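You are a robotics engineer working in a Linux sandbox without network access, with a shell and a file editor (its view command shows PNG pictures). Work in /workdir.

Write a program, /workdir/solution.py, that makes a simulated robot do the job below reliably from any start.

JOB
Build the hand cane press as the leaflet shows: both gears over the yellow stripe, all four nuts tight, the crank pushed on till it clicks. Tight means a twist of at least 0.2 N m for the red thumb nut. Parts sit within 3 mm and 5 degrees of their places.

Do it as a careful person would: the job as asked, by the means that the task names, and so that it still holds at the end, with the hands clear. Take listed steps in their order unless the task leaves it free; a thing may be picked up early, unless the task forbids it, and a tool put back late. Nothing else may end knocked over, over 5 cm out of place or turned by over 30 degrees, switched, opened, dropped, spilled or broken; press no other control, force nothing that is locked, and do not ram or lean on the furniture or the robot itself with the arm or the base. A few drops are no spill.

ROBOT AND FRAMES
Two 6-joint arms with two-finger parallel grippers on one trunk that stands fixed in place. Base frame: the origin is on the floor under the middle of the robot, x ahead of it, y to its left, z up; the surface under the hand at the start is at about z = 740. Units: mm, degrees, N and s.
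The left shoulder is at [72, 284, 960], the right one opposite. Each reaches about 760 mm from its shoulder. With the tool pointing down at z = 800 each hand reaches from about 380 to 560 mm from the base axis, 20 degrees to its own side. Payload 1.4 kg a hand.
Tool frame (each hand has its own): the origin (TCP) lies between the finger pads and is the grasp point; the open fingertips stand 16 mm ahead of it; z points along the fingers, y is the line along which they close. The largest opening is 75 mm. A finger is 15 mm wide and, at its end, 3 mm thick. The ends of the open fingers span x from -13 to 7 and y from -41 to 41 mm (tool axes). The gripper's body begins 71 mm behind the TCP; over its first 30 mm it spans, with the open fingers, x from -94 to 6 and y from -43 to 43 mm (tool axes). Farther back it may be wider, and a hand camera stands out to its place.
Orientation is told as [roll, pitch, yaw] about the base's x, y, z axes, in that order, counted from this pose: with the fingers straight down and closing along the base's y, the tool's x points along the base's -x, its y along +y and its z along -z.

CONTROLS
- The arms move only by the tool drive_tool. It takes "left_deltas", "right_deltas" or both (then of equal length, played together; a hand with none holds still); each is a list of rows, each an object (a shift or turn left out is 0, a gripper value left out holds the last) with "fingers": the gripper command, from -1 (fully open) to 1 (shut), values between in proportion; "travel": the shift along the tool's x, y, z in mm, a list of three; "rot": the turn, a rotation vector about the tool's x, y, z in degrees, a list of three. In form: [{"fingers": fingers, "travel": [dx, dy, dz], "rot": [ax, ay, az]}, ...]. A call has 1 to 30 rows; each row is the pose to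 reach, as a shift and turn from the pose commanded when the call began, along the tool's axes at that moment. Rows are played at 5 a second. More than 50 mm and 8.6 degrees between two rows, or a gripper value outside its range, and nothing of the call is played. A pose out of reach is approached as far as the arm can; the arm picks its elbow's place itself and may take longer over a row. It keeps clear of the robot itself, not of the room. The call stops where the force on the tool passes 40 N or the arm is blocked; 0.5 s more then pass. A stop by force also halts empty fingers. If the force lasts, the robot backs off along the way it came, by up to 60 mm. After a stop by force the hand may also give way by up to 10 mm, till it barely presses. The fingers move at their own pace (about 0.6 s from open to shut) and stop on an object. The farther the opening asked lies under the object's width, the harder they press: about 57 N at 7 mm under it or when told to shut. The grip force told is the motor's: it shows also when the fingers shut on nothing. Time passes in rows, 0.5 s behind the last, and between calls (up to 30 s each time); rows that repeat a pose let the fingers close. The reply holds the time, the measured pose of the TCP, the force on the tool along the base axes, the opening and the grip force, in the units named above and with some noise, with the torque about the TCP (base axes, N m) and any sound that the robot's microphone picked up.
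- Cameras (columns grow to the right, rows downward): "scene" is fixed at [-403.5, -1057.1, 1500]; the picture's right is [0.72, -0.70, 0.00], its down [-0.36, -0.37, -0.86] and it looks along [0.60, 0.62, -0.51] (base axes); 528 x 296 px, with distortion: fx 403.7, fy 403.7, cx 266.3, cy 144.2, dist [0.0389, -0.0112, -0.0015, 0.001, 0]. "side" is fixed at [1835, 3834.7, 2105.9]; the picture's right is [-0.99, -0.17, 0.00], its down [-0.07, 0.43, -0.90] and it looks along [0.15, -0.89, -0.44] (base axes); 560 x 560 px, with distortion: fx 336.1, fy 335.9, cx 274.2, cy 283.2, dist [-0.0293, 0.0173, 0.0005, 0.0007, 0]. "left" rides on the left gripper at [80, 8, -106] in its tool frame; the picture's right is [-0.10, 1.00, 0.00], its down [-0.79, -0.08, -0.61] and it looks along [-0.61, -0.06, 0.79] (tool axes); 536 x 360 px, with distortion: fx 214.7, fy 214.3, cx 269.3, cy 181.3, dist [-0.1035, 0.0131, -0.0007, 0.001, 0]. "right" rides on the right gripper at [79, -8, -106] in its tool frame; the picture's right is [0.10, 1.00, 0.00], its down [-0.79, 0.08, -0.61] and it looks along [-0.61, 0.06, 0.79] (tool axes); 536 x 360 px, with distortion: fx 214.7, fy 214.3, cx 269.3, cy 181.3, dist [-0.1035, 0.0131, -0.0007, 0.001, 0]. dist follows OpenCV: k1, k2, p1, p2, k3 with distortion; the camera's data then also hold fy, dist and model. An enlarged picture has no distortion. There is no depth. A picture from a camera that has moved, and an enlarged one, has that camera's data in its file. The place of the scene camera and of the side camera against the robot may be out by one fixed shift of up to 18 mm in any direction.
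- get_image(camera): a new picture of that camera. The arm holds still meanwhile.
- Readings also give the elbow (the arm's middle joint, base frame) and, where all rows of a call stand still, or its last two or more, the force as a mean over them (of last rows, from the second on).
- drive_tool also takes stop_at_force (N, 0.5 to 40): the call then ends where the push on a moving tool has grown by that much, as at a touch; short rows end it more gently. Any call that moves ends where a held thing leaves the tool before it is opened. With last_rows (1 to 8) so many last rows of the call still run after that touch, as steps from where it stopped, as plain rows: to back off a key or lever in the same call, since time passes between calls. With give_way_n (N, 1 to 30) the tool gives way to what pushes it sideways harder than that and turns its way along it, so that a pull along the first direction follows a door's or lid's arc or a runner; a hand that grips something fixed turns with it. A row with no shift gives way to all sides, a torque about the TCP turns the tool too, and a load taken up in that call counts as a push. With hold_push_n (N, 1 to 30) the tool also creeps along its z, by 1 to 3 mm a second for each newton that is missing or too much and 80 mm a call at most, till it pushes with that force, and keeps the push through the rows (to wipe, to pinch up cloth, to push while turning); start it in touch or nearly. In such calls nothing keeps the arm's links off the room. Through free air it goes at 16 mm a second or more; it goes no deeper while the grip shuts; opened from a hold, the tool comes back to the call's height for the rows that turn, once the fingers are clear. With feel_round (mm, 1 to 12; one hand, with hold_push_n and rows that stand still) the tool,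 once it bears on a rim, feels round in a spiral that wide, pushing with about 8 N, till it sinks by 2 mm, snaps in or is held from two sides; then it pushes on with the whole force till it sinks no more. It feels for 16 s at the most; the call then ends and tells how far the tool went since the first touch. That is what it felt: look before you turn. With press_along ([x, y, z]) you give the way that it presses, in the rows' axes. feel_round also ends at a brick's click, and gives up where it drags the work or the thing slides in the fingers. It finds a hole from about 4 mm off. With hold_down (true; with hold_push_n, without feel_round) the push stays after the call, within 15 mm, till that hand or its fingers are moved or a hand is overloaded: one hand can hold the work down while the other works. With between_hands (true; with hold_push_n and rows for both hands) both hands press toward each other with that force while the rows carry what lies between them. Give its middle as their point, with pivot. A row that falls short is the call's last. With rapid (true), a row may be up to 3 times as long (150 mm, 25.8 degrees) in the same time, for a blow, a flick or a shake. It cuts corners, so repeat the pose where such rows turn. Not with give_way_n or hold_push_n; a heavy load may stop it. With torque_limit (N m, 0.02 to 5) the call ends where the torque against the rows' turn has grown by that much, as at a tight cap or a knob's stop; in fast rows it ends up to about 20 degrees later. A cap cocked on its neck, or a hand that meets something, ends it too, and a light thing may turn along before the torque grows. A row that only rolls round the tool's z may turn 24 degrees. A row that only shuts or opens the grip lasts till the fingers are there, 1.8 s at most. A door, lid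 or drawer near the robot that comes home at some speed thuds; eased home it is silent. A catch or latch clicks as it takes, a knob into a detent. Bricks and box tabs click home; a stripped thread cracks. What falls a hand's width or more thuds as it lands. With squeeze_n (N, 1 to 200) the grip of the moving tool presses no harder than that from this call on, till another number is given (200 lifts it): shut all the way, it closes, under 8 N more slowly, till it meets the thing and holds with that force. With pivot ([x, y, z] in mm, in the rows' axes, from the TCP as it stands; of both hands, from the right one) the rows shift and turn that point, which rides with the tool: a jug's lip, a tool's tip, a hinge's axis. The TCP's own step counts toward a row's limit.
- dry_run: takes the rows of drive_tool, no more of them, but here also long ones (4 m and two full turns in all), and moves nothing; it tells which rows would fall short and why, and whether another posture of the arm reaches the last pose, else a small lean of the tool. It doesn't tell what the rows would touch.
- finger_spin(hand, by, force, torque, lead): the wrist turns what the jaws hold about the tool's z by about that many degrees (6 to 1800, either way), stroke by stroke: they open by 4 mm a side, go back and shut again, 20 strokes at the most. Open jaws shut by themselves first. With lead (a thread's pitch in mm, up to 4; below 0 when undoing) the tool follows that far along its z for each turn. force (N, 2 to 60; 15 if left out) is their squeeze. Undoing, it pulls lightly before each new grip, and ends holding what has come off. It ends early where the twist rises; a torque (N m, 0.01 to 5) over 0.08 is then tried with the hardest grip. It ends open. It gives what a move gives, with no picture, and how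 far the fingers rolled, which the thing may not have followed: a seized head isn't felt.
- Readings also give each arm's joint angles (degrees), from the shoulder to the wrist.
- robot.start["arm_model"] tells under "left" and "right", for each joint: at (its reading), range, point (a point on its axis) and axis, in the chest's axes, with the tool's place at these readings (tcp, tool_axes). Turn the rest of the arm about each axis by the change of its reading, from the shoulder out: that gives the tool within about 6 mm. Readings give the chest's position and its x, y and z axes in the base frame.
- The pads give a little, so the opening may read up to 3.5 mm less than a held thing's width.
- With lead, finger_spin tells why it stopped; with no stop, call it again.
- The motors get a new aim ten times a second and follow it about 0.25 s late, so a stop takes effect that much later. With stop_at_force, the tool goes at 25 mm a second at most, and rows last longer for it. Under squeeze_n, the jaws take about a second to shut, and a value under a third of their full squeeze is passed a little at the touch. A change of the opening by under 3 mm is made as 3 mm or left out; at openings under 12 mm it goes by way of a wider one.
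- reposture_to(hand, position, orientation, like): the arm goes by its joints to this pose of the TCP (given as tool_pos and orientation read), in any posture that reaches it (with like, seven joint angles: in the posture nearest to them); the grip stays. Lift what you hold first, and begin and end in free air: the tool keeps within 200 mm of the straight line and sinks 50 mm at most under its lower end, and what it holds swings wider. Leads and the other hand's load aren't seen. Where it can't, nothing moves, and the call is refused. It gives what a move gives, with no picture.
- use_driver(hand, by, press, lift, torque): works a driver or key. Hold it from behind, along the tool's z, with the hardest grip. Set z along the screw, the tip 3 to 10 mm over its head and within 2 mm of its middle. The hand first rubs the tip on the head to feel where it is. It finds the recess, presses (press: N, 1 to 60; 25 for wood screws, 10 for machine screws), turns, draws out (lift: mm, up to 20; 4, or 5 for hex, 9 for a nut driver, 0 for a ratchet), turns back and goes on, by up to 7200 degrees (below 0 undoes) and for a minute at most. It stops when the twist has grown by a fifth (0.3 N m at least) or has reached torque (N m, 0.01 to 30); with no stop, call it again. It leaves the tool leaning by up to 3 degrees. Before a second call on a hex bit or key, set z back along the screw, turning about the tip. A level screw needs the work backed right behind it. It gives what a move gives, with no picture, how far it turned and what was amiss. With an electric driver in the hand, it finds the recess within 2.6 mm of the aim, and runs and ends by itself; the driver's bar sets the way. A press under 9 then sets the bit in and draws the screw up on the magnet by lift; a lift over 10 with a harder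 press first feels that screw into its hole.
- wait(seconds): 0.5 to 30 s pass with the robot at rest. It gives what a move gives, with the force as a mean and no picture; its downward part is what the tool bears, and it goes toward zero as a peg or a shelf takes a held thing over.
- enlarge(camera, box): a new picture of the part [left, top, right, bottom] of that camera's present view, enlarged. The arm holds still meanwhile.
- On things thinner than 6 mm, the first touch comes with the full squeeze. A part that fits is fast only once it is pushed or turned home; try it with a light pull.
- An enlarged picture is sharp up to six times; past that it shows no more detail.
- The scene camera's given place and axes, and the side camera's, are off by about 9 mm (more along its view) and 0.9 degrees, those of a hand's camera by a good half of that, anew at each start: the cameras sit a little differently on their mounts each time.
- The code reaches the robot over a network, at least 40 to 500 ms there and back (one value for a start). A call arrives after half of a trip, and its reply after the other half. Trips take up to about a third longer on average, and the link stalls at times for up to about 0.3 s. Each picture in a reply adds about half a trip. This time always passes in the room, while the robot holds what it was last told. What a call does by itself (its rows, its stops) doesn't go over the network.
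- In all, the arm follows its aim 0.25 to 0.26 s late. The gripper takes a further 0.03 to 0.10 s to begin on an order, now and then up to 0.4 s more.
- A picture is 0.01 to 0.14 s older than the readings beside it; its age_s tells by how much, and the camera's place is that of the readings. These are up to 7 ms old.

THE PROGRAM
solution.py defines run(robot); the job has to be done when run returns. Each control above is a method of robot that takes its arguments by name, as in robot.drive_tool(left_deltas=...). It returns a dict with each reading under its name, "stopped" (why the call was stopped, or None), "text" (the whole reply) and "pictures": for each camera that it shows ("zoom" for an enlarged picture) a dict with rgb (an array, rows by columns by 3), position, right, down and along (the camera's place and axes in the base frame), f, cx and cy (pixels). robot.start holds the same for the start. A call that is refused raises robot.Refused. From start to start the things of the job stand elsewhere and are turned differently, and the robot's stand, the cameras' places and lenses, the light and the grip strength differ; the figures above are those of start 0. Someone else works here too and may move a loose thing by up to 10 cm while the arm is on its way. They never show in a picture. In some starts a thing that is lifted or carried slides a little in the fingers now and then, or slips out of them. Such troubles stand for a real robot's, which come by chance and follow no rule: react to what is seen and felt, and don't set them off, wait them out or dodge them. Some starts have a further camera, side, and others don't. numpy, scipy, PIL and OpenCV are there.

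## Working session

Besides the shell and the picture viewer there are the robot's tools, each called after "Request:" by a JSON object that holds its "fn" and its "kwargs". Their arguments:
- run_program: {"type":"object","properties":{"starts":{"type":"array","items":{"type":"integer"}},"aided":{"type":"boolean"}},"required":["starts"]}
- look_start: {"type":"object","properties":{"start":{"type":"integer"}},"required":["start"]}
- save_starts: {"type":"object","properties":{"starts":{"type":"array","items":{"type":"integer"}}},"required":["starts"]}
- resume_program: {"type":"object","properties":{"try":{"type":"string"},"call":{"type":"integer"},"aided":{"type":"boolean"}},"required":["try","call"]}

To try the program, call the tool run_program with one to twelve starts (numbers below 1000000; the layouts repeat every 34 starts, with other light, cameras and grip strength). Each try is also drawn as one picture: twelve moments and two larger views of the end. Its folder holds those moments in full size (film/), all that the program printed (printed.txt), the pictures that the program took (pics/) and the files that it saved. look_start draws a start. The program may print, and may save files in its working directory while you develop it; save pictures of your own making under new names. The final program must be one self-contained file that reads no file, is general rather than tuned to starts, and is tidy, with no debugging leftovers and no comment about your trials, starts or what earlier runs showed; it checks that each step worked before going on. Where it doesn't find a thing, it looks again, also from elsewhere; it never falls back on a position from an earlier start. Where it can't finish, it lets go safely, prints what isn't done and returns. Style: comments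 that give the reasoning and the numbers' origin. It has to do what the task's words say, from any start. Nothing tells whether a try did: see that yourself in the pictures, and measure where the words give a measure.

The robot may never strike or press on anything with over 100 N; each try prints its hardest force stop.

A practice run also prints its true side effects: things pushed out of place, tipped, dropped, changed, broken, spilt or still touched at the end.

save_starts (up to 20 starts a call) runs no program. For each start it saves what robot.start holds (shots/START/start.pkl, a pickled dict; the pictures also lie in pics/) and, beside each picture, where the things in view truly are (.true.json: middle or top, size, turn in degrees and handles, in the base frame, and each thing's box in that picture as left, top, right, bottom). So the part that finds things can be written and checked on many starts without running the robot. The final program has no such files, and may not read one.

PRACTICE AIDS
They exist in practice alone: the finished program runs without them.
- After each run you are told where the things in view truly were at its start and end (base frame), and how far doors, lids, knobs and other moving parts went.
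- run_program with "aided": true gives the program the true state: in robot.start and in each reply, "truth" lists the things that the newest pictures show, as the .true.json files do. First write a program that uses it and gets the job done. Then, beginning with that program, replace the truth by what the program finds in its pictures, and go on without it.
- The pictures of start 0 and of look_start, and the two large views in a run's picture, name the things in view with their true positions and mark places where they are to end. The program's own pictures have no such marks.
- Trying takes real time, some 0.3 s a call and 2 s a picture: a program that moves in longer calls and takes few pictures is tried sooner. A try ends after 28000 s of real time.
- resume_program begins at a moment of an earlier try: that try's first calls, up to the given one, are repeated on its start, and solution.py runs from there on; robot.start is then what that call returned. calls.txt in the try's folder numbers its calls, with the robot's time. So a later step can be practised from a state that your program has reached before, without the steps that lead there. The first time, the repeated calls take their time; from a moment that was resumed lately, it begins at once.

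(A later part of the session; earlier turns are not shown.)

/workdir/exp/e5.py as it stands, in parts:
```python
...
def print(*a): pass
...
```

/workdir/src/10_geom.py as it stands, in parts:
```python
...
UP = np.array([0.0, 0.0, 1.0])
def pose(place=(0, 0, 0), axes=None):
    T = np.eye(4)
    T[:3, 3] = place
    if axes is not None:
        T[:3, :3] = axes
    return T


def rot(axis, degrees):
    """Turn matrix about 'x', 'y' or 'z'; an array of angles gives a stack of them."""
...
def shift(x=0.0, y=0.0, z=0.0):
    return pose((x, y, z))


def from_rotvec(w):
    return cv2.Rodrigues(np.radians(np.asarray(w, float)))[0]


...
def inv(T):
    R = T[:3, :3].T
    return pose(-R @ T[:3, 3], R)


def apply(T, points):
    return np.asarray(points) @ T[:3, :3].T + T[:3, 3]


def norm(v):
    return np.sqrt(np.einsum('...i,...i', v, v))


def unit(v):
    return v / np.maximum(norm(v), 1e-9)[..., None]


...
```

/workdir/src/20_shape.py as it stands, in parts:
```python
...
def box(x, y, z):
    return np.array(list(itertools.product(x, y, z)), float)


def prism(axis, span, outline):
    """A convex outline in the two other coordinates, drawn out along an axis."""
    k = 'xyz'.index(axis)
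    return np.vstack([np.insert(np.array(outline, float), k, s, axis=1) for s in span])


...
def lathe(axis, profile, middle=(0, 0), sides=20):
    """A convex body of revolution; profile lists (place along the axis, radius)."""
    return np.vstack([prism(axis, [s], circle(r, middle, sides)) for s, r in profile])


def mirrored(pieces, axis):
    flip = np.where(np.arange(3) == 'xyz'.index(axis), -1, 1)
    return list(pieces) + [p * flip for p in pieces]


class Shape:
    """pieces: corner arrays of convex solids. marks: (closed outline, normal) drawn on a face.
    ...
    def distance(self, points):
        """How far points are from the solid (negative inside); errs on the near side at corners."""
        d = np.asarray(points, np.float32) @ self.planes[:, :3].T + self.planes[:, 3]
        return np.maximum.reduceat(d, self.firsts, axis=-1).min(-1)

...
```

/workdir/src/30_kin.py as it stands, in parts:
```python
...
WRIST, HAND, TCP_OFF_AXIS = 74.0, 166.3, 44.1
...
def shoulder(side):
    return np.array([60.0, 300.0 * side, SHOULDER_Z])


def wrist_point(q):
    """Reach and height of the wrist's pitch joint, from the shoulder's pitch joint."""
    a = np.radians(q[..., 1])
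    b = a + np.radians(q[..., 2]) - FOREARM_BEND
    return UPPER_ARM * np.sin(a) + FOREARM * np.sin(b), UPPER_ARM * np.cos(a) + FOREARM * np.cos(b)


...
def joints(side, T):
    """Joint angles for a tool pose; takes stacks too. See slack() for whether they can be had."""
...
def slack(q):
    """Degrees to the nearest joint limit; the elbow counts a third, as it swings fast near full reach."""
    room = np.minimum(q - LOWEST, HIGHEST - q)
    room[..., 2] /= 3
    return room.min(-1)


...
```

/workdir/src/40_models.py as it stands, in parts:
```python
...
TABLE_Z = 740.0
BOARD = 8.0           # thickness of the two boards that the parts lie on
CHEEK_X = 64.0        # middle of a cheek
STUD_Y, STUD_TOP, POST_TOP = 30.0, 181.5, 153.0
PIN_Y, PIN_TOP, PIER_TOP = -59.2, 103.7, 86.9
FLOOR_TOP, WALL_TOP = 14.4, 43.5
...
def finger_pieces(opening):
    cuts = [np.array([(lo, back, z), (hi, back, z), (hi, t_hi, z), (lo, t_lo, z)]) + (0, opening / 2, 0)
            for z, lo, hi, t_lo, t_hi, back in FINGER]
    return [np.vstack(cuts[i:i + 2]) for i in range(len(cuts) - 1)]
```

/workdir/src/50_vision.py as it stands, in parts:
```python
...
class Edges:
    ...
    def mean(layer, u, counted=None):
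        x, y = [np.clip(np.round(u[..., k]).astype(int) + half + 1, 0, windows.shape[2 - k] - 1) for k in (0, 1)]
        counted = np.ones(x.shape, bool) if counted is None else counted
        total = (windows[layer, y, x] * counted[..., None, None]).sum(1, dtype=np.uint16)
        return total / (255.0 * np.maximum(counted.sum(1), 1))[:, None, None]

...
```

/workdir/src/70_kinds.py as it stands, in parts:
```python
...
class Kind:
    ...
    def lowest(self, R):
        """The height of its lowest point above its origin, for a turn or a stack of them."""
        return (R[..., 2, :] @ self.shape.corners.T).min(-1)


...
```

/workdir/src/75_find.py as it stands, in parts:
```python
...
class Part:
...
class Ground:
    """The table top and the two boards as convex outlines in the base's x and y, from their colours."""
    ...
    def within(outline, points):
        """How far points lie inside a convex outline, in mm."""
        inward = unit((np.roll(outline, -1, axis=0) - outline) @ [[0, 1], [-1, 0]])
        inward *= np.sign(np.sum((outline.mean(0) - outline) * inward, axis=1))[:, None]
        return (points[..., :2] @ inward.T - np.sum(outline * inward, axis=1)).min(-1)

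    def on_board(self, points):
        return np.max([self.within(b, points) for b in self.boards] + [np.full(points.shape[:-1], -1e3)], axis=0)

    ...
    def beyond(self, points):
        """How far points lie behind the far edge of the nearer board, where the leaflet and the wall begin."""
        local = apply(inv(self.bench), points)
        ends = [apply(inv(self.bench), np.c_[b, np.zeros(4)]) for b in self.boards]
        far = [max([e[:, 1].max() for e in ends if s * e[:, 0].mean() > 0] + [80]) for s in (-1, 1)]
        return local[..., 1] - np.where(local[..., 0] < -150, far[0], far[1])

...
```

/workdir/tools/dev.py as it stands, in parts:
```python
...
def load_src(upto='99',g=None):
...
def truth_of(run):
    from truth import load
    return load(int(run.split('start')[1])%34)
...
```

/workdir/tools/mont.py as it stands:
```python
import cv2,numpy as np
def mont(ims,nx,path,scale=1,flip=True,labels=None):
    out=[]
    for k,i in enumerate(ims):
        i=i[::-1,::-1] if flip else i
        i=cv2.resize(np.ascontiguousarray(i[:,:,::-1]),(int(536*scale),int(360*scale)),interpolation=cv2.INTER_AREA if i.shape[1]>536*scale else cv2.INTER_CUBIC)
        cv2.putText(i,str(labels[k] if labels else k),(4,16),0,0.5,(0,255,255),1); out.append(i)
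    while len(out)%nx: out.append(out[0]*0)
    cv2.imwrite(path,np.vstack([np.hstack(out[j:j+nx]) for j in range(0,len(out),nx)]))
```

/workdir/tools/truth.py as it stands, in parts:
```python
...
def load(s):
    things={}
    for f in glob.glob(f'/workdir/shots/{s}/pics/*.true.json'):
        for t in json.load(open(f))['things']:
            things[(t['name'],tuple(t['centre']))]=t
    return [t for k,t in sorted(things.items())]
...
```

```bash
cd /workdir; cat > src/80_grips.py <<'E'
# ----------------------------------------------------------------------------
# The room that a hand takes up, the grips on each kind of part, and the parts' places
# ----------------------------------------------------------------------------
PLAY = 5.0        # room between each open finger and the part
AMPLE = 8.0       # more clearance than this makes no difference


def hand_samples():
    """Points on one finger, and on the rest of the hand, each with the margin it needs as a fourth column."""
    tip = prism('z', [16], [(-6, 0), (6, 0), (6, 3), (-6, 3)])      # the fingertips stand 16 mm ahead of the TCP
    first, *others = finger_pieces(0)
    end, root = Shape([np.vstack([tip, first]), others[0]], pitch=4), Shape(others[1:], pitch=9)
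    finger = [np.vstack([s.points[s.sharp], s.skin]) for s in (end, root)]
    finger = np.vstack([np.c_[p, np.full(len(p), margin)] for p, margin in zip(finger, (0.5, 1.5))])
    body = Shape([box((-91, 4), (-40, 40), (-98, -72))], pitch=9)
    rest = [(np.vstack([body.points, body.skin]), 5), (lathe('z', [(z, 22) for z in range(-110, -200, -15)], (-44, 0), 10), 12),
            (np.linspace((-20, 0, -124), (80, 0, -116), 12), 8), ([(86, y, -114) for y in (-8, 8)], 14)]      # wrist, camera
    return finger, np.vstack([np.c_[p, np.full(len(p), margin)] for p, margin in rest])


FINGER_SAMPLES, BODY_SAMPLES = hand_samples()
HAND_SAMPLES = np.vstack([FINGER_SAMPLES, FINGER_SAMPLES * (1, -1, 1, 1), BODY_SAMPLES]).astype(np.float32)
HAND_OPENS = np.repeat(np.float32([0.5, -0.5, 0]), [len(FINGER_SAMPLES), len(FINGER_SAMPLES), len(BODY_SAMPLES)])


def hand_points(tools, openings):
    tools = np.asarray(tools, np.float32)
    points = HAND_SAMPLES[:, :3] @ tools[:, :3, :3].transpose(0, 2, 1) + tools[:, None, :3, 3]
    return points + (np.float32(openings).reshape(-1, 1) * HAND_OPENS)[..., None] * tools[:, None, :3, 1]


def room(points, margins, solids):
    """For each row of points, the least distance to the solids less the points' margins, at most AMPLE."""
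    out = np.full(len(points), AMPLE)
    reach = AMPLE + margins
    for shape, T in solids:
        corners = apply(T, shape.probes)
        rows, columns = np.nonzero(points[..., 2] - reach < corners[:, 2].max())
        near = points[rows, columns]
        for k in (0, 1):
            keep = np.abs(near[:, k] - corners[:, k].mean()) < np.ptp(corners[:, k]) / 2 + reach[columns]
            rows, columns, near = rows[keep], columns[keep], near[keep]
        for i in range(0, len(rows), 20000):
            part = slice(i, i + 20000)
            np.minimum.at(out, rows[part], shape.distance(apply(inv(T), near[part])) - margins[columns[part]])
    return out


def pinches(point, across, down, width, angles, backs, cost=0.0):
    """Grips that close along across, at point. The fingers point along down, turned about across by each
    of the angles; the TCP stays so many mm (backs) short of the point. Each is (tool pose, width, cost)."""
    for a, (rank, back), side in itertools.product(angles, enumerate(backs), (1, -1)):
        y, z = side * np.array(across), from_rotvec(np.array(across) * a) @ down
        yield pose(point - back * z, np.array([np.cross(y, z), y, z]).T), width, cost + 0.6 * rank


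def give_grips(kind, *families):
    """Keeps the grips that differ and in which only the pads touch the part. kind.grips[i, j] is grip i on twin j."""
    tools, widths, costs = [np.array(a) for a in zip(*itertools.chain(*families))]
    free = room(hand_points(tools, widths + 4), HAND_SAMPLES[:, 3], [(kind.shape, np.eye(4))]) > 0
    kept = []
    for i in np.flatnonzero(free):
        if not kept or np.abs((kind.twins @ tools[i])[:, None] - tools[kept]).max((2, 3)).min() > 0.01:
            kept.append(i)
    kind.grips, kind.widths, kind.grip_costs = kind.twins @ tools[kept][:, None], widths[kept], costs[kept]


def block_grips(half):
    """Across the faces, as it goes between the posts; or across a flange, to stand it up."""
    return (pinches((0, 0, half - 13.8), X_AXIS, -UP, 25, range(-180, 180, 10), (4, 8)),
            pinches((10.6, 0, half - 13.8), Y_AXIS, -X_AXIS, 40, range(-105, 106, 15), (0, 4), 2))


def roller_grips():
    """Across the body. The gear draws the centre of weight some 10 mm its way."""
    return [pinches((x, 0, 0), Y_AXIS, -UP, 46, range(-50, 51, 10), (2,), ((x + 10) / 25) ** 2) for x in range(-40, 41, 10)]


for block, half in ((BRASS, 13.8), (WHITE, 26.8), (BLACK, 12.8)):
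    give_grips(block, *block_grips(half))
for roller in (SHORT, LONG):
    give_grips(roller, *roller_grips())
give_grips(NUT, pinches((0, 0, 2), Y_AXIS, -UP, 25, range(-180, 180, 10), (6.5, 8.5, 10)))
give_grips(BRIDGE, *[pinches((0, y, 0), X_AXIS, -UP, 22, range(-70, 71, 10), (8, 10, 12), y / 10) for y in (0, 15)])
give_grips(FEED, pinches((0, 0, 3), X_AXIS, -UP, 48, range(-70, 71, 10), (5, 7.5)),
           pinches((21, 0, 0), Y_AXIS, -UP, 31, range(-180, 180, 15), (3, 6), 2))
give_grips(PAN, *[pinches((x, 0, 2), Y_AXIS, -UP, 56, range(-50, 51, 10), (5, 8), (x / 35) ** 2) for x in range(0, 45, 4)])
give_grips(STRAINER, pinches((0, 0, 5), X_AXIS, -UP, 40, range(-60, 61, 10), (9, 11)),
           pinches((0, 0, 5), Y_AXIS, -UP, 3, range(-50, 51, 10), (9, 11), 1))
give_grips(CRANK, *[pinches((15, 0, 0), rot('x', a) @ Y_AXIS, -X_AXIS, 25, range(-120, 121, 15), (3, 6)) for a in range(0, 180, 30)],
           pinches((12, 0, 0), X_AXIS, -UP, 24, range(-150, 151, 15), (3, 6), 3),
           *[pinches((36, 0, -73), a, -X_AXIS, 20, range(-135, 136, 15), (5, 8), 4) for a in (Y_AXIS, UP)])


class Place:
    """Where a part belongs, in press axes. way: the offsets from there along which it comes in, the farthest
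    first; the hand looks and corrects at those listed in stations. drop: how far it may slide down by itself."""

    def __init__(self, kind, where, way, stations, drop=0.0):
        self.kind, self.pose, self.way, self.stations, self.drop = kind, pose(where), np.array(way, float), stations, drop
        self.part = None


def from_above(kind, where, mouths, drop=0.0):
    """mouths: the heights of its underside at which to look; it starts clear of the studs."""
    foot = where[2] + kind.lowest(np.eye(3))
    return Place(kind, where, [(0, 0, z - foot) for z in (STUD_TOP + 22, *mouths)], range(1, len(mouths) + 1), drop)


def leaflet():
    """The leaflet's steps in their order, each a list of places. The heights stack up from the parts' sizes."""
    sides, mouth = (CHEEK_X, -CHEEK_X), POST_TOP + 6
    return [[from_above(PAN, (0, 0, FLOOR_TOP + 13.3), (mouth + 4, FLOOR_TOP + 12), 3)],
            [from_above(STRAINER, (0, 0, FLOOR_TOP + 12), (mouth + 4, FLOOR_TOP + 36), 3)],
            [from_above(BRASS, (x, 0, WALL_TOP + 14), (mouth,), 80) for x in sides],
            [from_above(SHORT, (0, 0, WALL_TOP + 28), (mouth, WALL_TOP + 32), 3)],
            [from_above(WHITE, (x, 0, WALL_TOP + 55), (mouth,), 30) for x in sides],
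            [from_above(LONG, (0, 0, WALL_TOP + 82), (mouth, WALL_TOP + 86), 3)],
            [from_above(BLACK, (x, 0, WALL_TOP + 95), (mouth,), 3) for x in sides],
            [from_above(BRIDGE, (x, 0, POST_TOP + 7), (STUD_TOP + 5,), 3) for x in sides],
            [from_above(NUT, (x, y, POST_TOP + 22), (STUD_TOP + 5,)) for y in (STUD_Y, -STUD_Y) for x in sides],
            [Place(FEED, (0, PIN_Y, PIER_TOP + 12), [(0, -35, 110), (0, -35, 30), (0, -3, 24)], [2], 3)],
            [Place(CRANK, (86, 0, WALL_TOP + 82), [(45, 0, 60), (45, 0, 0), (25, 0, 0)], [2])]]


E
cat > src/85_plan.py <<'E'
# ----------------------------------------------------------------------------
# Planning: which hand takes a part how, and where it is put down on the way
# ----------------------------------------------------------------------------
HOVER = 60.0      # above a grip, the fingertips then clear the tallest loose part
CRADLES = Shape(mirrored([box((56, 68), (-18, 18), (-32, 0))], 'x'), pitch=10)


def strain(q):
    """The cost of a posture: it grows toward the joints' limits."""
    s = slack(q)
    return np.where(s > 4, (np.maximum(14 - s, 0) / 5) ** 2, np.inf)


def tightness(clearance):
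    return np.where(clearance > 0, 4 * (1 - clearance / AMPLE) ** 2, np.inf)


def lifted(tools, mm):
    """Tool poses raised by so many mm, in the plane of the pads so that they slide off what they held."""
    out = np.array(tools)
    y = out[..., :3, 1]
    out[..., :3, 3] += mm * unit(UP - y[..., 2:] * y)
    return out


class World:
    """What is known to lie where."""

    def __init__(self, press, ground):
        self.press, self.ground, self.parts, self.fixtures = press, ground, [], []

    def solids(self, *without):
        return ([(FRAME, self.press)] + self.fixtures +
                [(p.kind.shape, self.press @ p.pose if p.fitted else p.pose) for p in self.parts if p not in without])

    def clearance(self, side, tools, openings, solids, load=None):
        """Of the hand and forearm at each tool pose, and of the points (tool axes) of what it holds."""
        q = joints(side, tools)
        reach, height = wrist_point(q)
        wrist = shoulder(side) + rot('z', q[:, 0])[..., 0] * (reach[:, None] + 20) + UP * height[:, None]
        knuckle = tools[:, :3, 3] - HAND * tools[:, :3, 2] - TCP_OFF_AXIS * tools[:, :3, 0]
        points, margins = [hand_points(tools, openings), np.stack([wrist, knuckle], 1)], [HAND_SAMPLES[:, 3], [48, 48]]
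        if load is not None:
            points.append(load @ tools[:, :3, :3].transpose(0, 2, 1) + tools[:, None, :3, 3])
            margins.append(np.full(len(load), 3))
        points, margins = np.concatenate(points, 1).astype(np.float32), np.concatenate(margins)
        out = room(points, margins, solids)
        rows, columns = np.nonzero(points[..., 2] - margins < TABLE_Z + BOARD + AMPLE)
        low = points[rows, columns]
        # A fingertip that brushes the table does no harm, so less room is wanted there.
        np.minimum.at(out, rows, 3 * (low[:, 2] - margins[columns] - self.ground.height(low)))
        # The leaflet leans back by about a third of its height.
        some = points[:, ::7]
        return np.minimum(out, (25 + 0.35 * (some[..., 2] - TABLE_Z) - self.ground.beyond(some)).min(1))

    def reach_costs(self, side, kind, T):
        """The cost of each grip on a part at rest at pose T (or a stack of poses), whatever is in the way."""
        tools = T[..., None, None, :, :] @ kind.grips
        cost = np.full(tools.shape[:-2], np.inf)
        down = (tools[..., 2, 2] < -0.15) & (np.abs(tools[..., 2, 1]) < 0.9)
        tools = tools[down]
        cost[down] = (np.maximum(strain(joints(side, tools)), strain(joints(side, lifted(tools, HOVER))))
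                      + (1 + tools[:, 2, 2]) ** 2 * 4)
        return cost

    def table_costs(self, side, kind, T, solids, wanted=True):
        """As reach_costs for the wanted grips, with the solids and the table in the way."""
        cost = np.where(np.reshape(wanted, (-1, 1)), self.reach_costs(side, kind, T), np.inf)
        for mm in (0, 25, HOVER):
            i, j = np.nonzero(cost < np.inf)
            if len(i):
                tight = tightness(self.clearance(side, lifted(T @ kind.grips[i, j], mm), kind.widths[i] + 2 * PLAY, solids))
                cost[i, j] += tight if mm == 0 else 0.2 * tight
        return cost

    def place_costs(self, side, place, press):
        """The cost of each grip for fitting a part, and how far above its place the hand has to let go."""
        kind, solids = place.kind, [(FRAME, press)] + [(p.kind.shape, press @ p.pose) for p in self.parts if p.fitted]
        corners = [*place.way, np.zeros(3)]
        offsets = np.vstack([np.linspace(a, b, int(norm(b - a) / (6 if place.drop > 10 else 15)) + 2)[1:]
                             for a, b in zip(corners, corners[1:])])
        cost = np.zeros(kind.grips.shape[:2])
        drop, going = np.full(cost.shape, np.inf), np.ones(cost.shape, bool)
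        for offset in [place.way[0], *offsets]:
            i, j = np.nonzero(going)
            tools = press @ shift(*offset) @ place.pose @ kind.grips[i, j]
            here = strain(joints(side, tools)) + np.where(tools[:, 2, 2] < 0.1, 0, np.inf)
            ok = here < np.inf
            if ok.any():
                here[ok] += tightness(self.clearance(side, tools[ok], kind.widths[i[ok]] + 7, solids) + 0.5)
            ok = here < (np.where(norm(offset) < place.drop, 2 + cost[i, j], np.inf) if place.drop > 10 else np.inf)
            going[i, j] = ok
            cost[i[ok], j[ok]], drop[i[ok], j[ok]] = np.maximum(cost[i, j], here)[ok], norm(offset)
        return np.where(drop <= place.drop + 0.1, cost + drop / 15, np.inf), drop

    def free_spots(self, kind, solids):
        """Level spots well inside the table's edge that are clear of the solids: (cost, place), the best first."""
        ground, radius = self.ground, kind.shape.radius
        spots = ground.cells[::5, ::5].reshape(-1, 3).copy()
        spots = spots[(ground.within(ground.table, spots) > radius + 15) & (ground.beyond(spots) < -radius)
                      & (np.abs(ground.on_board(spots)) > min(radius, 55) + 3)]
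        spots[:, 2] = ground.height(spots)
        clear = np.min([shape.distance(apply(inv(T), spots + (0, 0, z))) for shape, T in solids for z in (5, 25)], axis=0) - radius
        cost = (np.maximum(55 - clear, 0) / 20) ** 2 + (norm(spots[:, :2] - (400, 0)) / 250) ** 2
        found = []
        for k in np.argsort(cost):
            if clear[k] > 6 and len(found) < 16 and all(norm(spots[k] - other) > 40 for _, other in found):
                found.append((cost[k], spots[k]))
        return found

    def stopover(self, part, starts, ends, keep_out=()):
        """Where to put a part down so that a hand can take it to its place from there.

        starts and ends: for each side, the costs of the grips for taking it now and for fitting it. If no
        one stop will do, it is brought more upright. Returns (cost, side, grip, twin now, twin there, pose).
        """
        kind, solids = part.kind, self.solids(part) + list(keep_out)
        rests = kind.flat[::1 if len(kind.twins) > 4 else 3]
        spots = self.free_spots(kind, solids)
        if not spots:
            return None
        poses = np.array([pose(spot - R @ kind.shape.middle * (1, 1, 0) - UP * kind.lowest(R), R) for _, spot in spots for R in rests])
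        upright = (poses[:, None] @ kind.twins)[..., 2, 2].max(1)
        extra = np.repeat([cost for cost, _ in spots], len(rests)) + 3 * (1 - upright)
        first = {side: cost.min(1) + kind.grip_costs for side, cost in starts.items()}
        last = {side: cost.min(1) + kind.grip_costs for side, cost in ends.items()}

        def total(there):
            down = np.min([(first[side] + there[side].min(-1)).min(-1) for side in there], axis=0)
            onward = np.min([(last[side] + there[side].min(-1)).min(-1) for side in there], axis=0)
            return down + np.minimum(onward, 60)

        bounds = extra + np.concatenate([total({side: self.reach_costs(side, kind, some) for side in starts})
                                         for some in np.array_split(poses, len(poses) // 40 + 1)])
        best, tried = (np.inf,), np.zeros(len(spots))
        for k in np.argsort(bounds):
            if bounds[k] > best[0] - 3 or tried.sum() >= 30:
                break
            if tried[k // len(rests)] < 4:
                tried[k // len(rests)] += 1
                there = {side: self.table_costs(side, kind, poses[k], solids, np.minimum(first[side], last[side]) < np.inf)
                         for side in starts}
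                if extra[k] + total(there) < best[0]:
                    side = min(there, key=lambda side: (first[side] + there[side].min(1)).min())
                    i = (first[side] + there[side].min(1)).argmin()
                    best = (extra[k] + total(there), side, i, starts[side][i].argmin(), there[side][i].argmin(), poses[k])
        return best if best[0] < np.inf else None


E
cat > tools/plan_test.py <<'E'
import sys; sys.path.insert(0,'/workdir/tools')
from dev import *
t=time.time(); load_src('85',globals()); print('load',time.time()-t,len(HAND_SAMPLES),[(k.name,k.grips.shape[:2]) for k in KINDS])
K={k.name:k for k in KINDS+[LONG]}
def world(r):
    table,boards,F,parts=pickle.load(open(f'/workdir/runs/{r}/world.pkl','rb'))
    G=Ground.__new__(Ground); G.bench,G.table,G.boards=F,table,boards
    G.cells=apply(F,np.stack(np.meshgrid(np.arange(-570, 570, 3.), np.arange(-390, 240, 3.), [4.]), -1)[:, :, 0])
    W=World(F,G); W.parts=[Part(K[n],T) for n,T in parts]; W.fixtures=[(CRADLES,p.pose) for p in W.parts if p.kind in(SHORT,LONG)]
    for p in W.parts:
        if p.kind not in (SHORT,LONG):
            low=p.pose[2,3]+p.kind.lowest(p.pose[:3,:3]); g=G.height(apply(p.pose,p.kind.shape.corners)); p.pose[2,3]-=(apply(p.pose,p.kind.shape.corners)[:,2]-g).min()
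    return W
def desc(T,F):
    L=inv(F)@T; return f"tilt{np.degrees(np.arccos(-T[2,2])):.0f} x{L[:3,0].round(1)}"
if __name__=='__main__':
  for r in sys.argv[1:]:
    W=world(r); F=W.press; d=np.clip(F[0,3]-445,0,175); W.press=F@shift(y=-d); print('==',r,W.press[:2,3])
    for step in leaflet():
        for place in step:
            t=time.time(); kind=place.kind; E={s:W.place_costs(s,place,W.press) for s in(1,-1)}; t1=time.time(); best=(np.inf,)
            cand=[p for p in W.parts if p.kind is kind and not p.fitted]; ST={}
            for p in cand:
                ST[p]={s:W.table_costs(s,kind,p.pose,W.solids(p)) for s in(1,-1)}
                for s in(1,-1):
                    c=ST[p][s].min(1)+E[s][0].min(1)+kind.grip_costs
                    if c.min()<best[0]: best=(c.min(),p,s,c.argmin())
            t2=time.time(); msg=' '.join(f'{E[s][0].min():.1f}' for s in(1,-1))
            if best[0]<np.inf:
                c,p,s,i=best; j=E[s][0][i].argmin(); msg+=f' | direct {c:.1f} side{s} drop{E[s][1][i,j]:.0f} {kind.grips[i,j][:3,3].round()} '+desc(W.press@place.pose@kind.grips[i,j],W.press)
            elif cand:
                p=min(cand,key=lambda p:min(ST[p][s].min() for s in(1,-1))); st=W.stopover(p,ST[p],{s:E[s][0] for s in E})
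                msg+=' | start '+' '.join(f'{ST[p][s].min():.1f}' for s in(1,-1))+(f' stop {st[0]:.1f} side{st[1]} at{st[5][:3,3].round()}' if st else ' NONE')
            else: continue
            p.fitted=True; p.pose=place.pose
            print(f'{kind.name:12s}{place.pose[:2,3]} t{t1-t:.1f} {t2-t1:.1f} {time.time()-t2:.1f} goal',msg)
E
python3 tools/plan_test.py 014_start2 014_start21
```

```text
load 0.9947946071624756 656 [('feed plate', (86, 2)), ('crank', (332, 1)), ('nut', (108, 24)), ('brass block', (132, 2)), ('short roller', (168, 24)), ('pan', (499, 2)), ('strainer', (6, 2)), ('white block', (116, 4)), ('bridge', (135, 4)), ('black block', (130, 2))]
== 014_start2 [445.  90.]
pan         [0. 0.] t0.7 0.1 0.2 goal inf inf | start 0.0 inf stop 63.2 side1 at[643.  90. 753.]
strainer    [0. 0.] t0.0 0.0 0.0 goal 1.3 inf | direct 2.0 side1 drop0 [-0. -2. 16.] tilt10 x[-0.  -1.  -0.2]
brass block [64.  0.] t0.2 0.0 0.0 goal 1.8 1.3 | direct 5.1 side-1 drop46 [-0. -5.  6.] tilt40 x[-0.  -0.8 -0.6]
brass block [-64.   0.] t0.2 0.0 0.3 goal 4.2 1.3 | start inf 0.0 stop 8.5 side-1 at[508. -90. 762.]
short roller[0. 0.] t1.9 0.2 0.0 goal 1.3 0.7 | direct 1.3 side1 drop0 [-11.  -1.   2.] tilt36 x[-0.9  0.2 -0.3]
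white block [64.  0.] t0.3 0.0 0.0 goal 0.0 0.0 | direct 0.9 side-1 drop0 [-0. -5. 19.] tilt40 x[-0.  -0.8 -0.6]
white block [-64.   0.] t0.2 0.0 0.0 goal 0.6 0.0 | direct 4.3 side1 drop6 [-0. -3. 16.] tilt50 x[-0.  -0.6 -0.8]
long roller [0. 0.] t1.5 0.1 0.0 goal 0.0 0.0 | direct 0.6 side1 drop0 [-11.  -0.   2.] tilt25 x[-0.9  0.1 -0.3]
black block [64.  0.] t0.0 0.1 0.2 goal inf inf | start 0.5 0.0 stop 63.4 side-1 at[433. -75. 761.]
black block [-64.   0.] t0.0 0.0 0.2 goal inf inf | start 1.1 0.0 stop 62.7 side-1 at[433. -90. 761.]
bridge      [64.  0.] t0.1 0.0 0.0 goal 1.3 1.4 | direct 10.0 side-1 drop0 [0. 7. 9.] tilt40 x[ 0.  -0.8 -0.6]
bridge      [-64.   0.] t0.1 0.0 0.4 goal 1.1 2.1 | start inf inf NONE
nut         [64. 30.] t0.2 1.0 0.0 goal 0.6 0.6 | direct 1.2 side-1 drop0 [-0. -5.  9.] tilt40 x[-0.  -0.8 -0.6]
nut         [-64.  30.] t0.2 0.8 0.0 goal 0.6 0.6 | direct 3.7 side1 drop0 [-0. -8.  8.] tilt50 x[-0.  -0.6 -0.8]
nut         [ 64. -30.] t0.3 0.5 0.0 goal 0.6 0.6 | direct 2.8 side-1 drop0 [ 1. -3. 11.] tilt20 x[ 0.2 -0.9 -0.3]
nut         [-64. -30.] t0.3 0.2 0.0 goal 0.6 0.6 | direct 4.2 side-1 drop0 [ 2. -7.  8.] tilt50 x[ 0.2 -0.6 -0.8]
feed plate  [  0.  -59.2] t0.1 0.0 0.0 goal 2.4 0.0 | direct 7.5 side1 drop0 [-23.   0.   6.] tilt15 x[-1.   0.  -0.3]
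crank       [86.  0.] t0.2 0.0 0.5 goal 0.0 0.0 | start inf 2.1 stop 71.5 side-1 at[518. -91. 761.]
== 014_start21 [445. 190.]
pan         [0. 0.] t0.9 0.3 0.0 goal 1.1 inf | direct 3.7 side1 drop0 [-44.   0.   7.] tilt0 x[-1.  0.  0.]
strainer    [0. 0.] t0.0 0.0 0.0 goal 1.0 inf | direct 1.6 side1 drop0 [-0. -2. 16.] tilt10 x[-0.  -1.  -0.2]
brass block [64.  0.] t0.2 0.1 0.0 goal 4.0 1.3 | direct 5.1 side1 drop46 [-0. -5.  6.] tilt40 x[-0.  -0.8 -0.6]
brass block [-64.   0.] t0.1 0.0 0.0 goal 4.2 5.9 | direct 5.6 side1 drop35 [-0. -4.  7.] tilt30 x[-0.  -0.9 -0.5]
short roller[0. 0.] t1.5 0.2 0.0 goal 1.5 0.7 | direct 1.5 side1 drop0 [-11.   0.   2.] tilt20 x[-0.9  0.  -0.3]
white block [64.  0.] t0.2 0.1 0.0 goal 0.1 0.0 | direct 0.9 side1 drop0 [-0. -5. 19.] tilt40 x[-0.  -0.8 -0.6]
white block [-64.   0.] t0.1 0.0 0.2 goal 0.5 2.7 | start inf 0.1 stop 6.2 side-1 at[303. 160. 767.]
long roller [0. 0.] t1.2 0.2 0.0 goal 0.0 0.8 | direct 0.0 side1 drop0 [-10.  -1.   2.] tilt18 x[-1.   0.  -0.2]
black block [64.  0.] t0.0 0.1 0.2 goal inf inf | start 0.0 0.0 stop 62.2 side-1 at[288. 145. 753.]
black block [-64.   0.] t0.0 0.0 0.2 goal inf inf | start 1.0 0.0 stop 61.0 side-1 at[ 333. -125.  761.]
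bridge      [64.  0.] t0.1 0.1 0.0 goal 1.1 2.0 | direct 3.6 side-1 drop0 [-0. -9.  8.] tilt50 x[-0.  -0.6 -0.8]
bridge      [-64.   0.] t0.0 0.1 0.0 goal 1.1 inf | direct 4.5 side1 drop0 [-0. -4. 11.] tilt20 x[-0.  -0.9 -0.3]
nut         [64. 30.] t0.2 1.6 0.0 goal 0.6 0.6 | direct 0.8 side-1 drop0 [-0. -6.  3.] tilt80 x[-0.  -0.2 -1. ]
nut         [-64.  30.] t0.2 1.2 0.0 goal 0.6 1.4 | direct 1.8 side1 drop0 [-0. -2. 12.] tilt10 x[-0.  -1.  -0.2]
nut         [ 64. -30.] t0.3 0.8 0.0 goal 0.6 0.6 | direct 1.8 side1 drop0 [-0. -2. 12.] tilt10 x[-0.  -1.  -0.2]
nut         [-64. -30.] t0.3 0.3 0.0 goal 0.6 1.0 | direct 3.8 side1 drop0 [-0. -5. 11.] tilt30 x[-0.  -0.9 -0.5]
feed plate  [  0.  -59.2] t0.1 0.0 0.0 goal 2.4 0.0 | direct 6.4 side1 drop0 [18.  0.  5.] tilt30 x[-0.9  0.  -0.5]
crank       [86.  0.] t0.1 0.0 0.6 goal 0.0 0.0 | start inf 0.0 stop 66.7 side-1 at[396.  26. 761.]
```

```bash
cd /workdir; python3 - <<'E'
s=open('src/80_grips.py').read()
s=s.replace("range(-180, 180, 10), (4, 8)),","range(-180, 180, 10), (4, 8, 13)),")
s=s.replace("pinches((0, y, 0), X_AXIS, -UP, 22, range(-70, 71, 10), (8, 10, 12), y / 10)","pinches((0, y, 3), X_AXIS, -UP, 22, range(-70, 71, 10), (6, 8.5, 11), y / 10)")
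s=s.replace("pinches((0, 0, 5), X_AXIS, -UP, 40, range(-60, 61, 10), (9, 11))","pinches((0, 0, 7), X_AXIS, -UP, 40, range(-60, 61, 10), (8.5, 11))").replace("pinches((0, 0, 5), Y_AXIS, -UP, 3, range(-50, 51, 10), (9, 11), 1)","pinches((0, 0, 7), Y_AXIS, -UP, 3, range(-50, 51, 10), (8.5, 11), 1)")
s=s.replace("pinches((0, 0, 2), Y_AXIS, -UP, 25, range(-180, 180, 10), (6.5, 8.5, 10))","pinches((0, 0, 3), Y_AXIS, -UP, 25, range(-180, 180, 10), (6, 8, 10))")
s=s.replace("(mouth,), 3) for x in sides],\n            [from_above(BRIDGE","(mouth,), 22) for x in sides],\n            [from_above(BRIDGE")
s=s.replace("[from_above(PAN, (0, 0, FLOOR_TOP + 13.3), (mouth + 4, FLOOR_TOP + 12), 3)]","[Place(PAN, (0, 0, FLOOR_TOP + 13.3), [(0, -85, 150), (0, 0, 146), (0, 0, 12)], [1, 2], 3)]")
open('src/80_grips.py','w').write(s)
E
cat > /tmp/g.py <<'E'
import sys; sys.path.insert(0,'/workdir/tools')
from plan_test import *
W=world('014_start2'); W.parts=[]; G=W.ground; F0=G.bench; loc=[apply(inv(F0),np.c_[b,np.zeros(4)]) for b in G.boards]
seen=set()
for s in range(34):
    f=[t for t in truth_of(f'start{s}') if 'frame' in t['name']][0]; F=pose((*f['centre'][:2],740),rot('z',f['yaw'])); G.bench=F; G.boards=[apply(F,l)[:,:2] for l in loc]
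    key=tuple(np.round(F[:2,3]/15))
    if key in seen: continue
    seen.add(key)
    d=np.clip(F[0,3]-430,0,180); P=F@shift(y=-d); L=leaflet()
    print(s,f['centre'][:2],f['yaw'],P[:2,3].round(),[[round(W.place_costs(sd,L[k][0],P)[0].min(),1).item() for sd in(1,-1)] for k in (0,1,10)])
E
python3 /tmp/g.py
```

```text
load 0.9605898857116699 656 [('feed plate', (86, 2)), ('crank', (332, 1)), ('nut', (108, 24)), ('brass block', (168, 2)), ('short roller', (168, 24)), ('pan', (499, 2)), ('strainer', (29, 2)), ('white block', (148, 4)), ('bridge', (135, 4)), ('black block', (166, 2))]
0 [532.0, -334.0] -135.0 [ 460. -262.] [[inf, 1.1], [3.0, 1.0], [3.6, 0.0]]
1 [613.0, 40.0] -90.0 [433.  40.] [[1.1, inf], [1.0, 1.0], [0.0, 0.0]]
2 [613.0, 90.0] -90.0 [433.  90.] [[1.1, inf], [1.0, 1.0], [0.0, 0.0]]
3 [598.0, 139.0] -89.0 [430. 136.] [[1.1, inf], [1.0, 1.0], [0.0, 0.0]]
5 [606.0, 38.0] -91.0 [430.  41.] [[1.1, inf], [1.0, 1.0], [0.0, 0.0]]
7 [551.0, 29.0] -89.0 [430.  27.] [[1.4, inf], [1.0, 1.0], [0.0, 0.0]]
10 [540.0, 84.0] -87.0 [430.  78.] [[1.1, inf], [1.0, 1.0], [0.0, 0.0]]
11 [497.0, 181.0] -89.0 [430. 180.] [[1.1, inf], [1.0, 2.6], [0.0, 0.0]]
12 [563.0, -10.0] -90.0 [430. -10.] [[inf, 3.0], [1.0, 1.0], [0.0, 0.0]]
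13 [563.0, 40.0] -90.0 [430.  40.] [[1.1, inf], [1.0, 1.0], [0.0, 0.0]]
14 [613.0, -10.0] -90.0 [433. -10.] [[inf, 3.5], [1.0, 1.0], [0.0, 0.0]]
15 [663.0, -10.0] -90.0 [483. -10.] [[inf, inf], [1.0, 1.0], [0.0, 0.0]]
16 [563.0, 90.0] -90.0 [430.  90.] [[1.1, inf], [1.0, 1.0], [0.0, 0.0]]
20 [554.0, 137.0] -89.0 [430. 135.] [[1.1, inf], [1.0, 1.0], [0.0, 0.0]]
21 [513.0, 190.0] -90.0 [430. 190.] [[1.1, inf], [1.0, inf], [0.0, 0.0]]
22 [584.0, 77.0] -89.0 [430.  74.] [[1.1, inf], [1.0, 1.0], [0.0, 0.0]]
23 [573.0, 30.0] -87.0 [430.  23.] [[1.7, inf], [1.0, 1.0], [0.0, 0.0]]
25 [581.0, 132.0] -90.0 [430. 132.] [[1.1, inf], [1.0, 1.0], [0.0, 0.0]]
27 [529.0, 132.0] -94.0 [430. 139.] [[1.1, inf], [1.0, 1.0], [0.0, 0.0]]
28 [563.0, 190.0] -90.0 [430. 190.] [[1.1, inf], [1.0, inf], [0.0, 0.0]]
29 [568.0, 132.0] -93.0 [430. 139.] [[1.1, inf], [1.0, 1.0], [0.0, 0.0]]
31 [625.0, -17.0] -90.0 [445. -17.] [[inf, inf], [1.0, 1.0], [0.0, 0.0]]
33 [559.0, 86.0] -88.0 [430.  81.] [[1.1, inf], [1.0, 1.0], [0.0, 0.0]]
```

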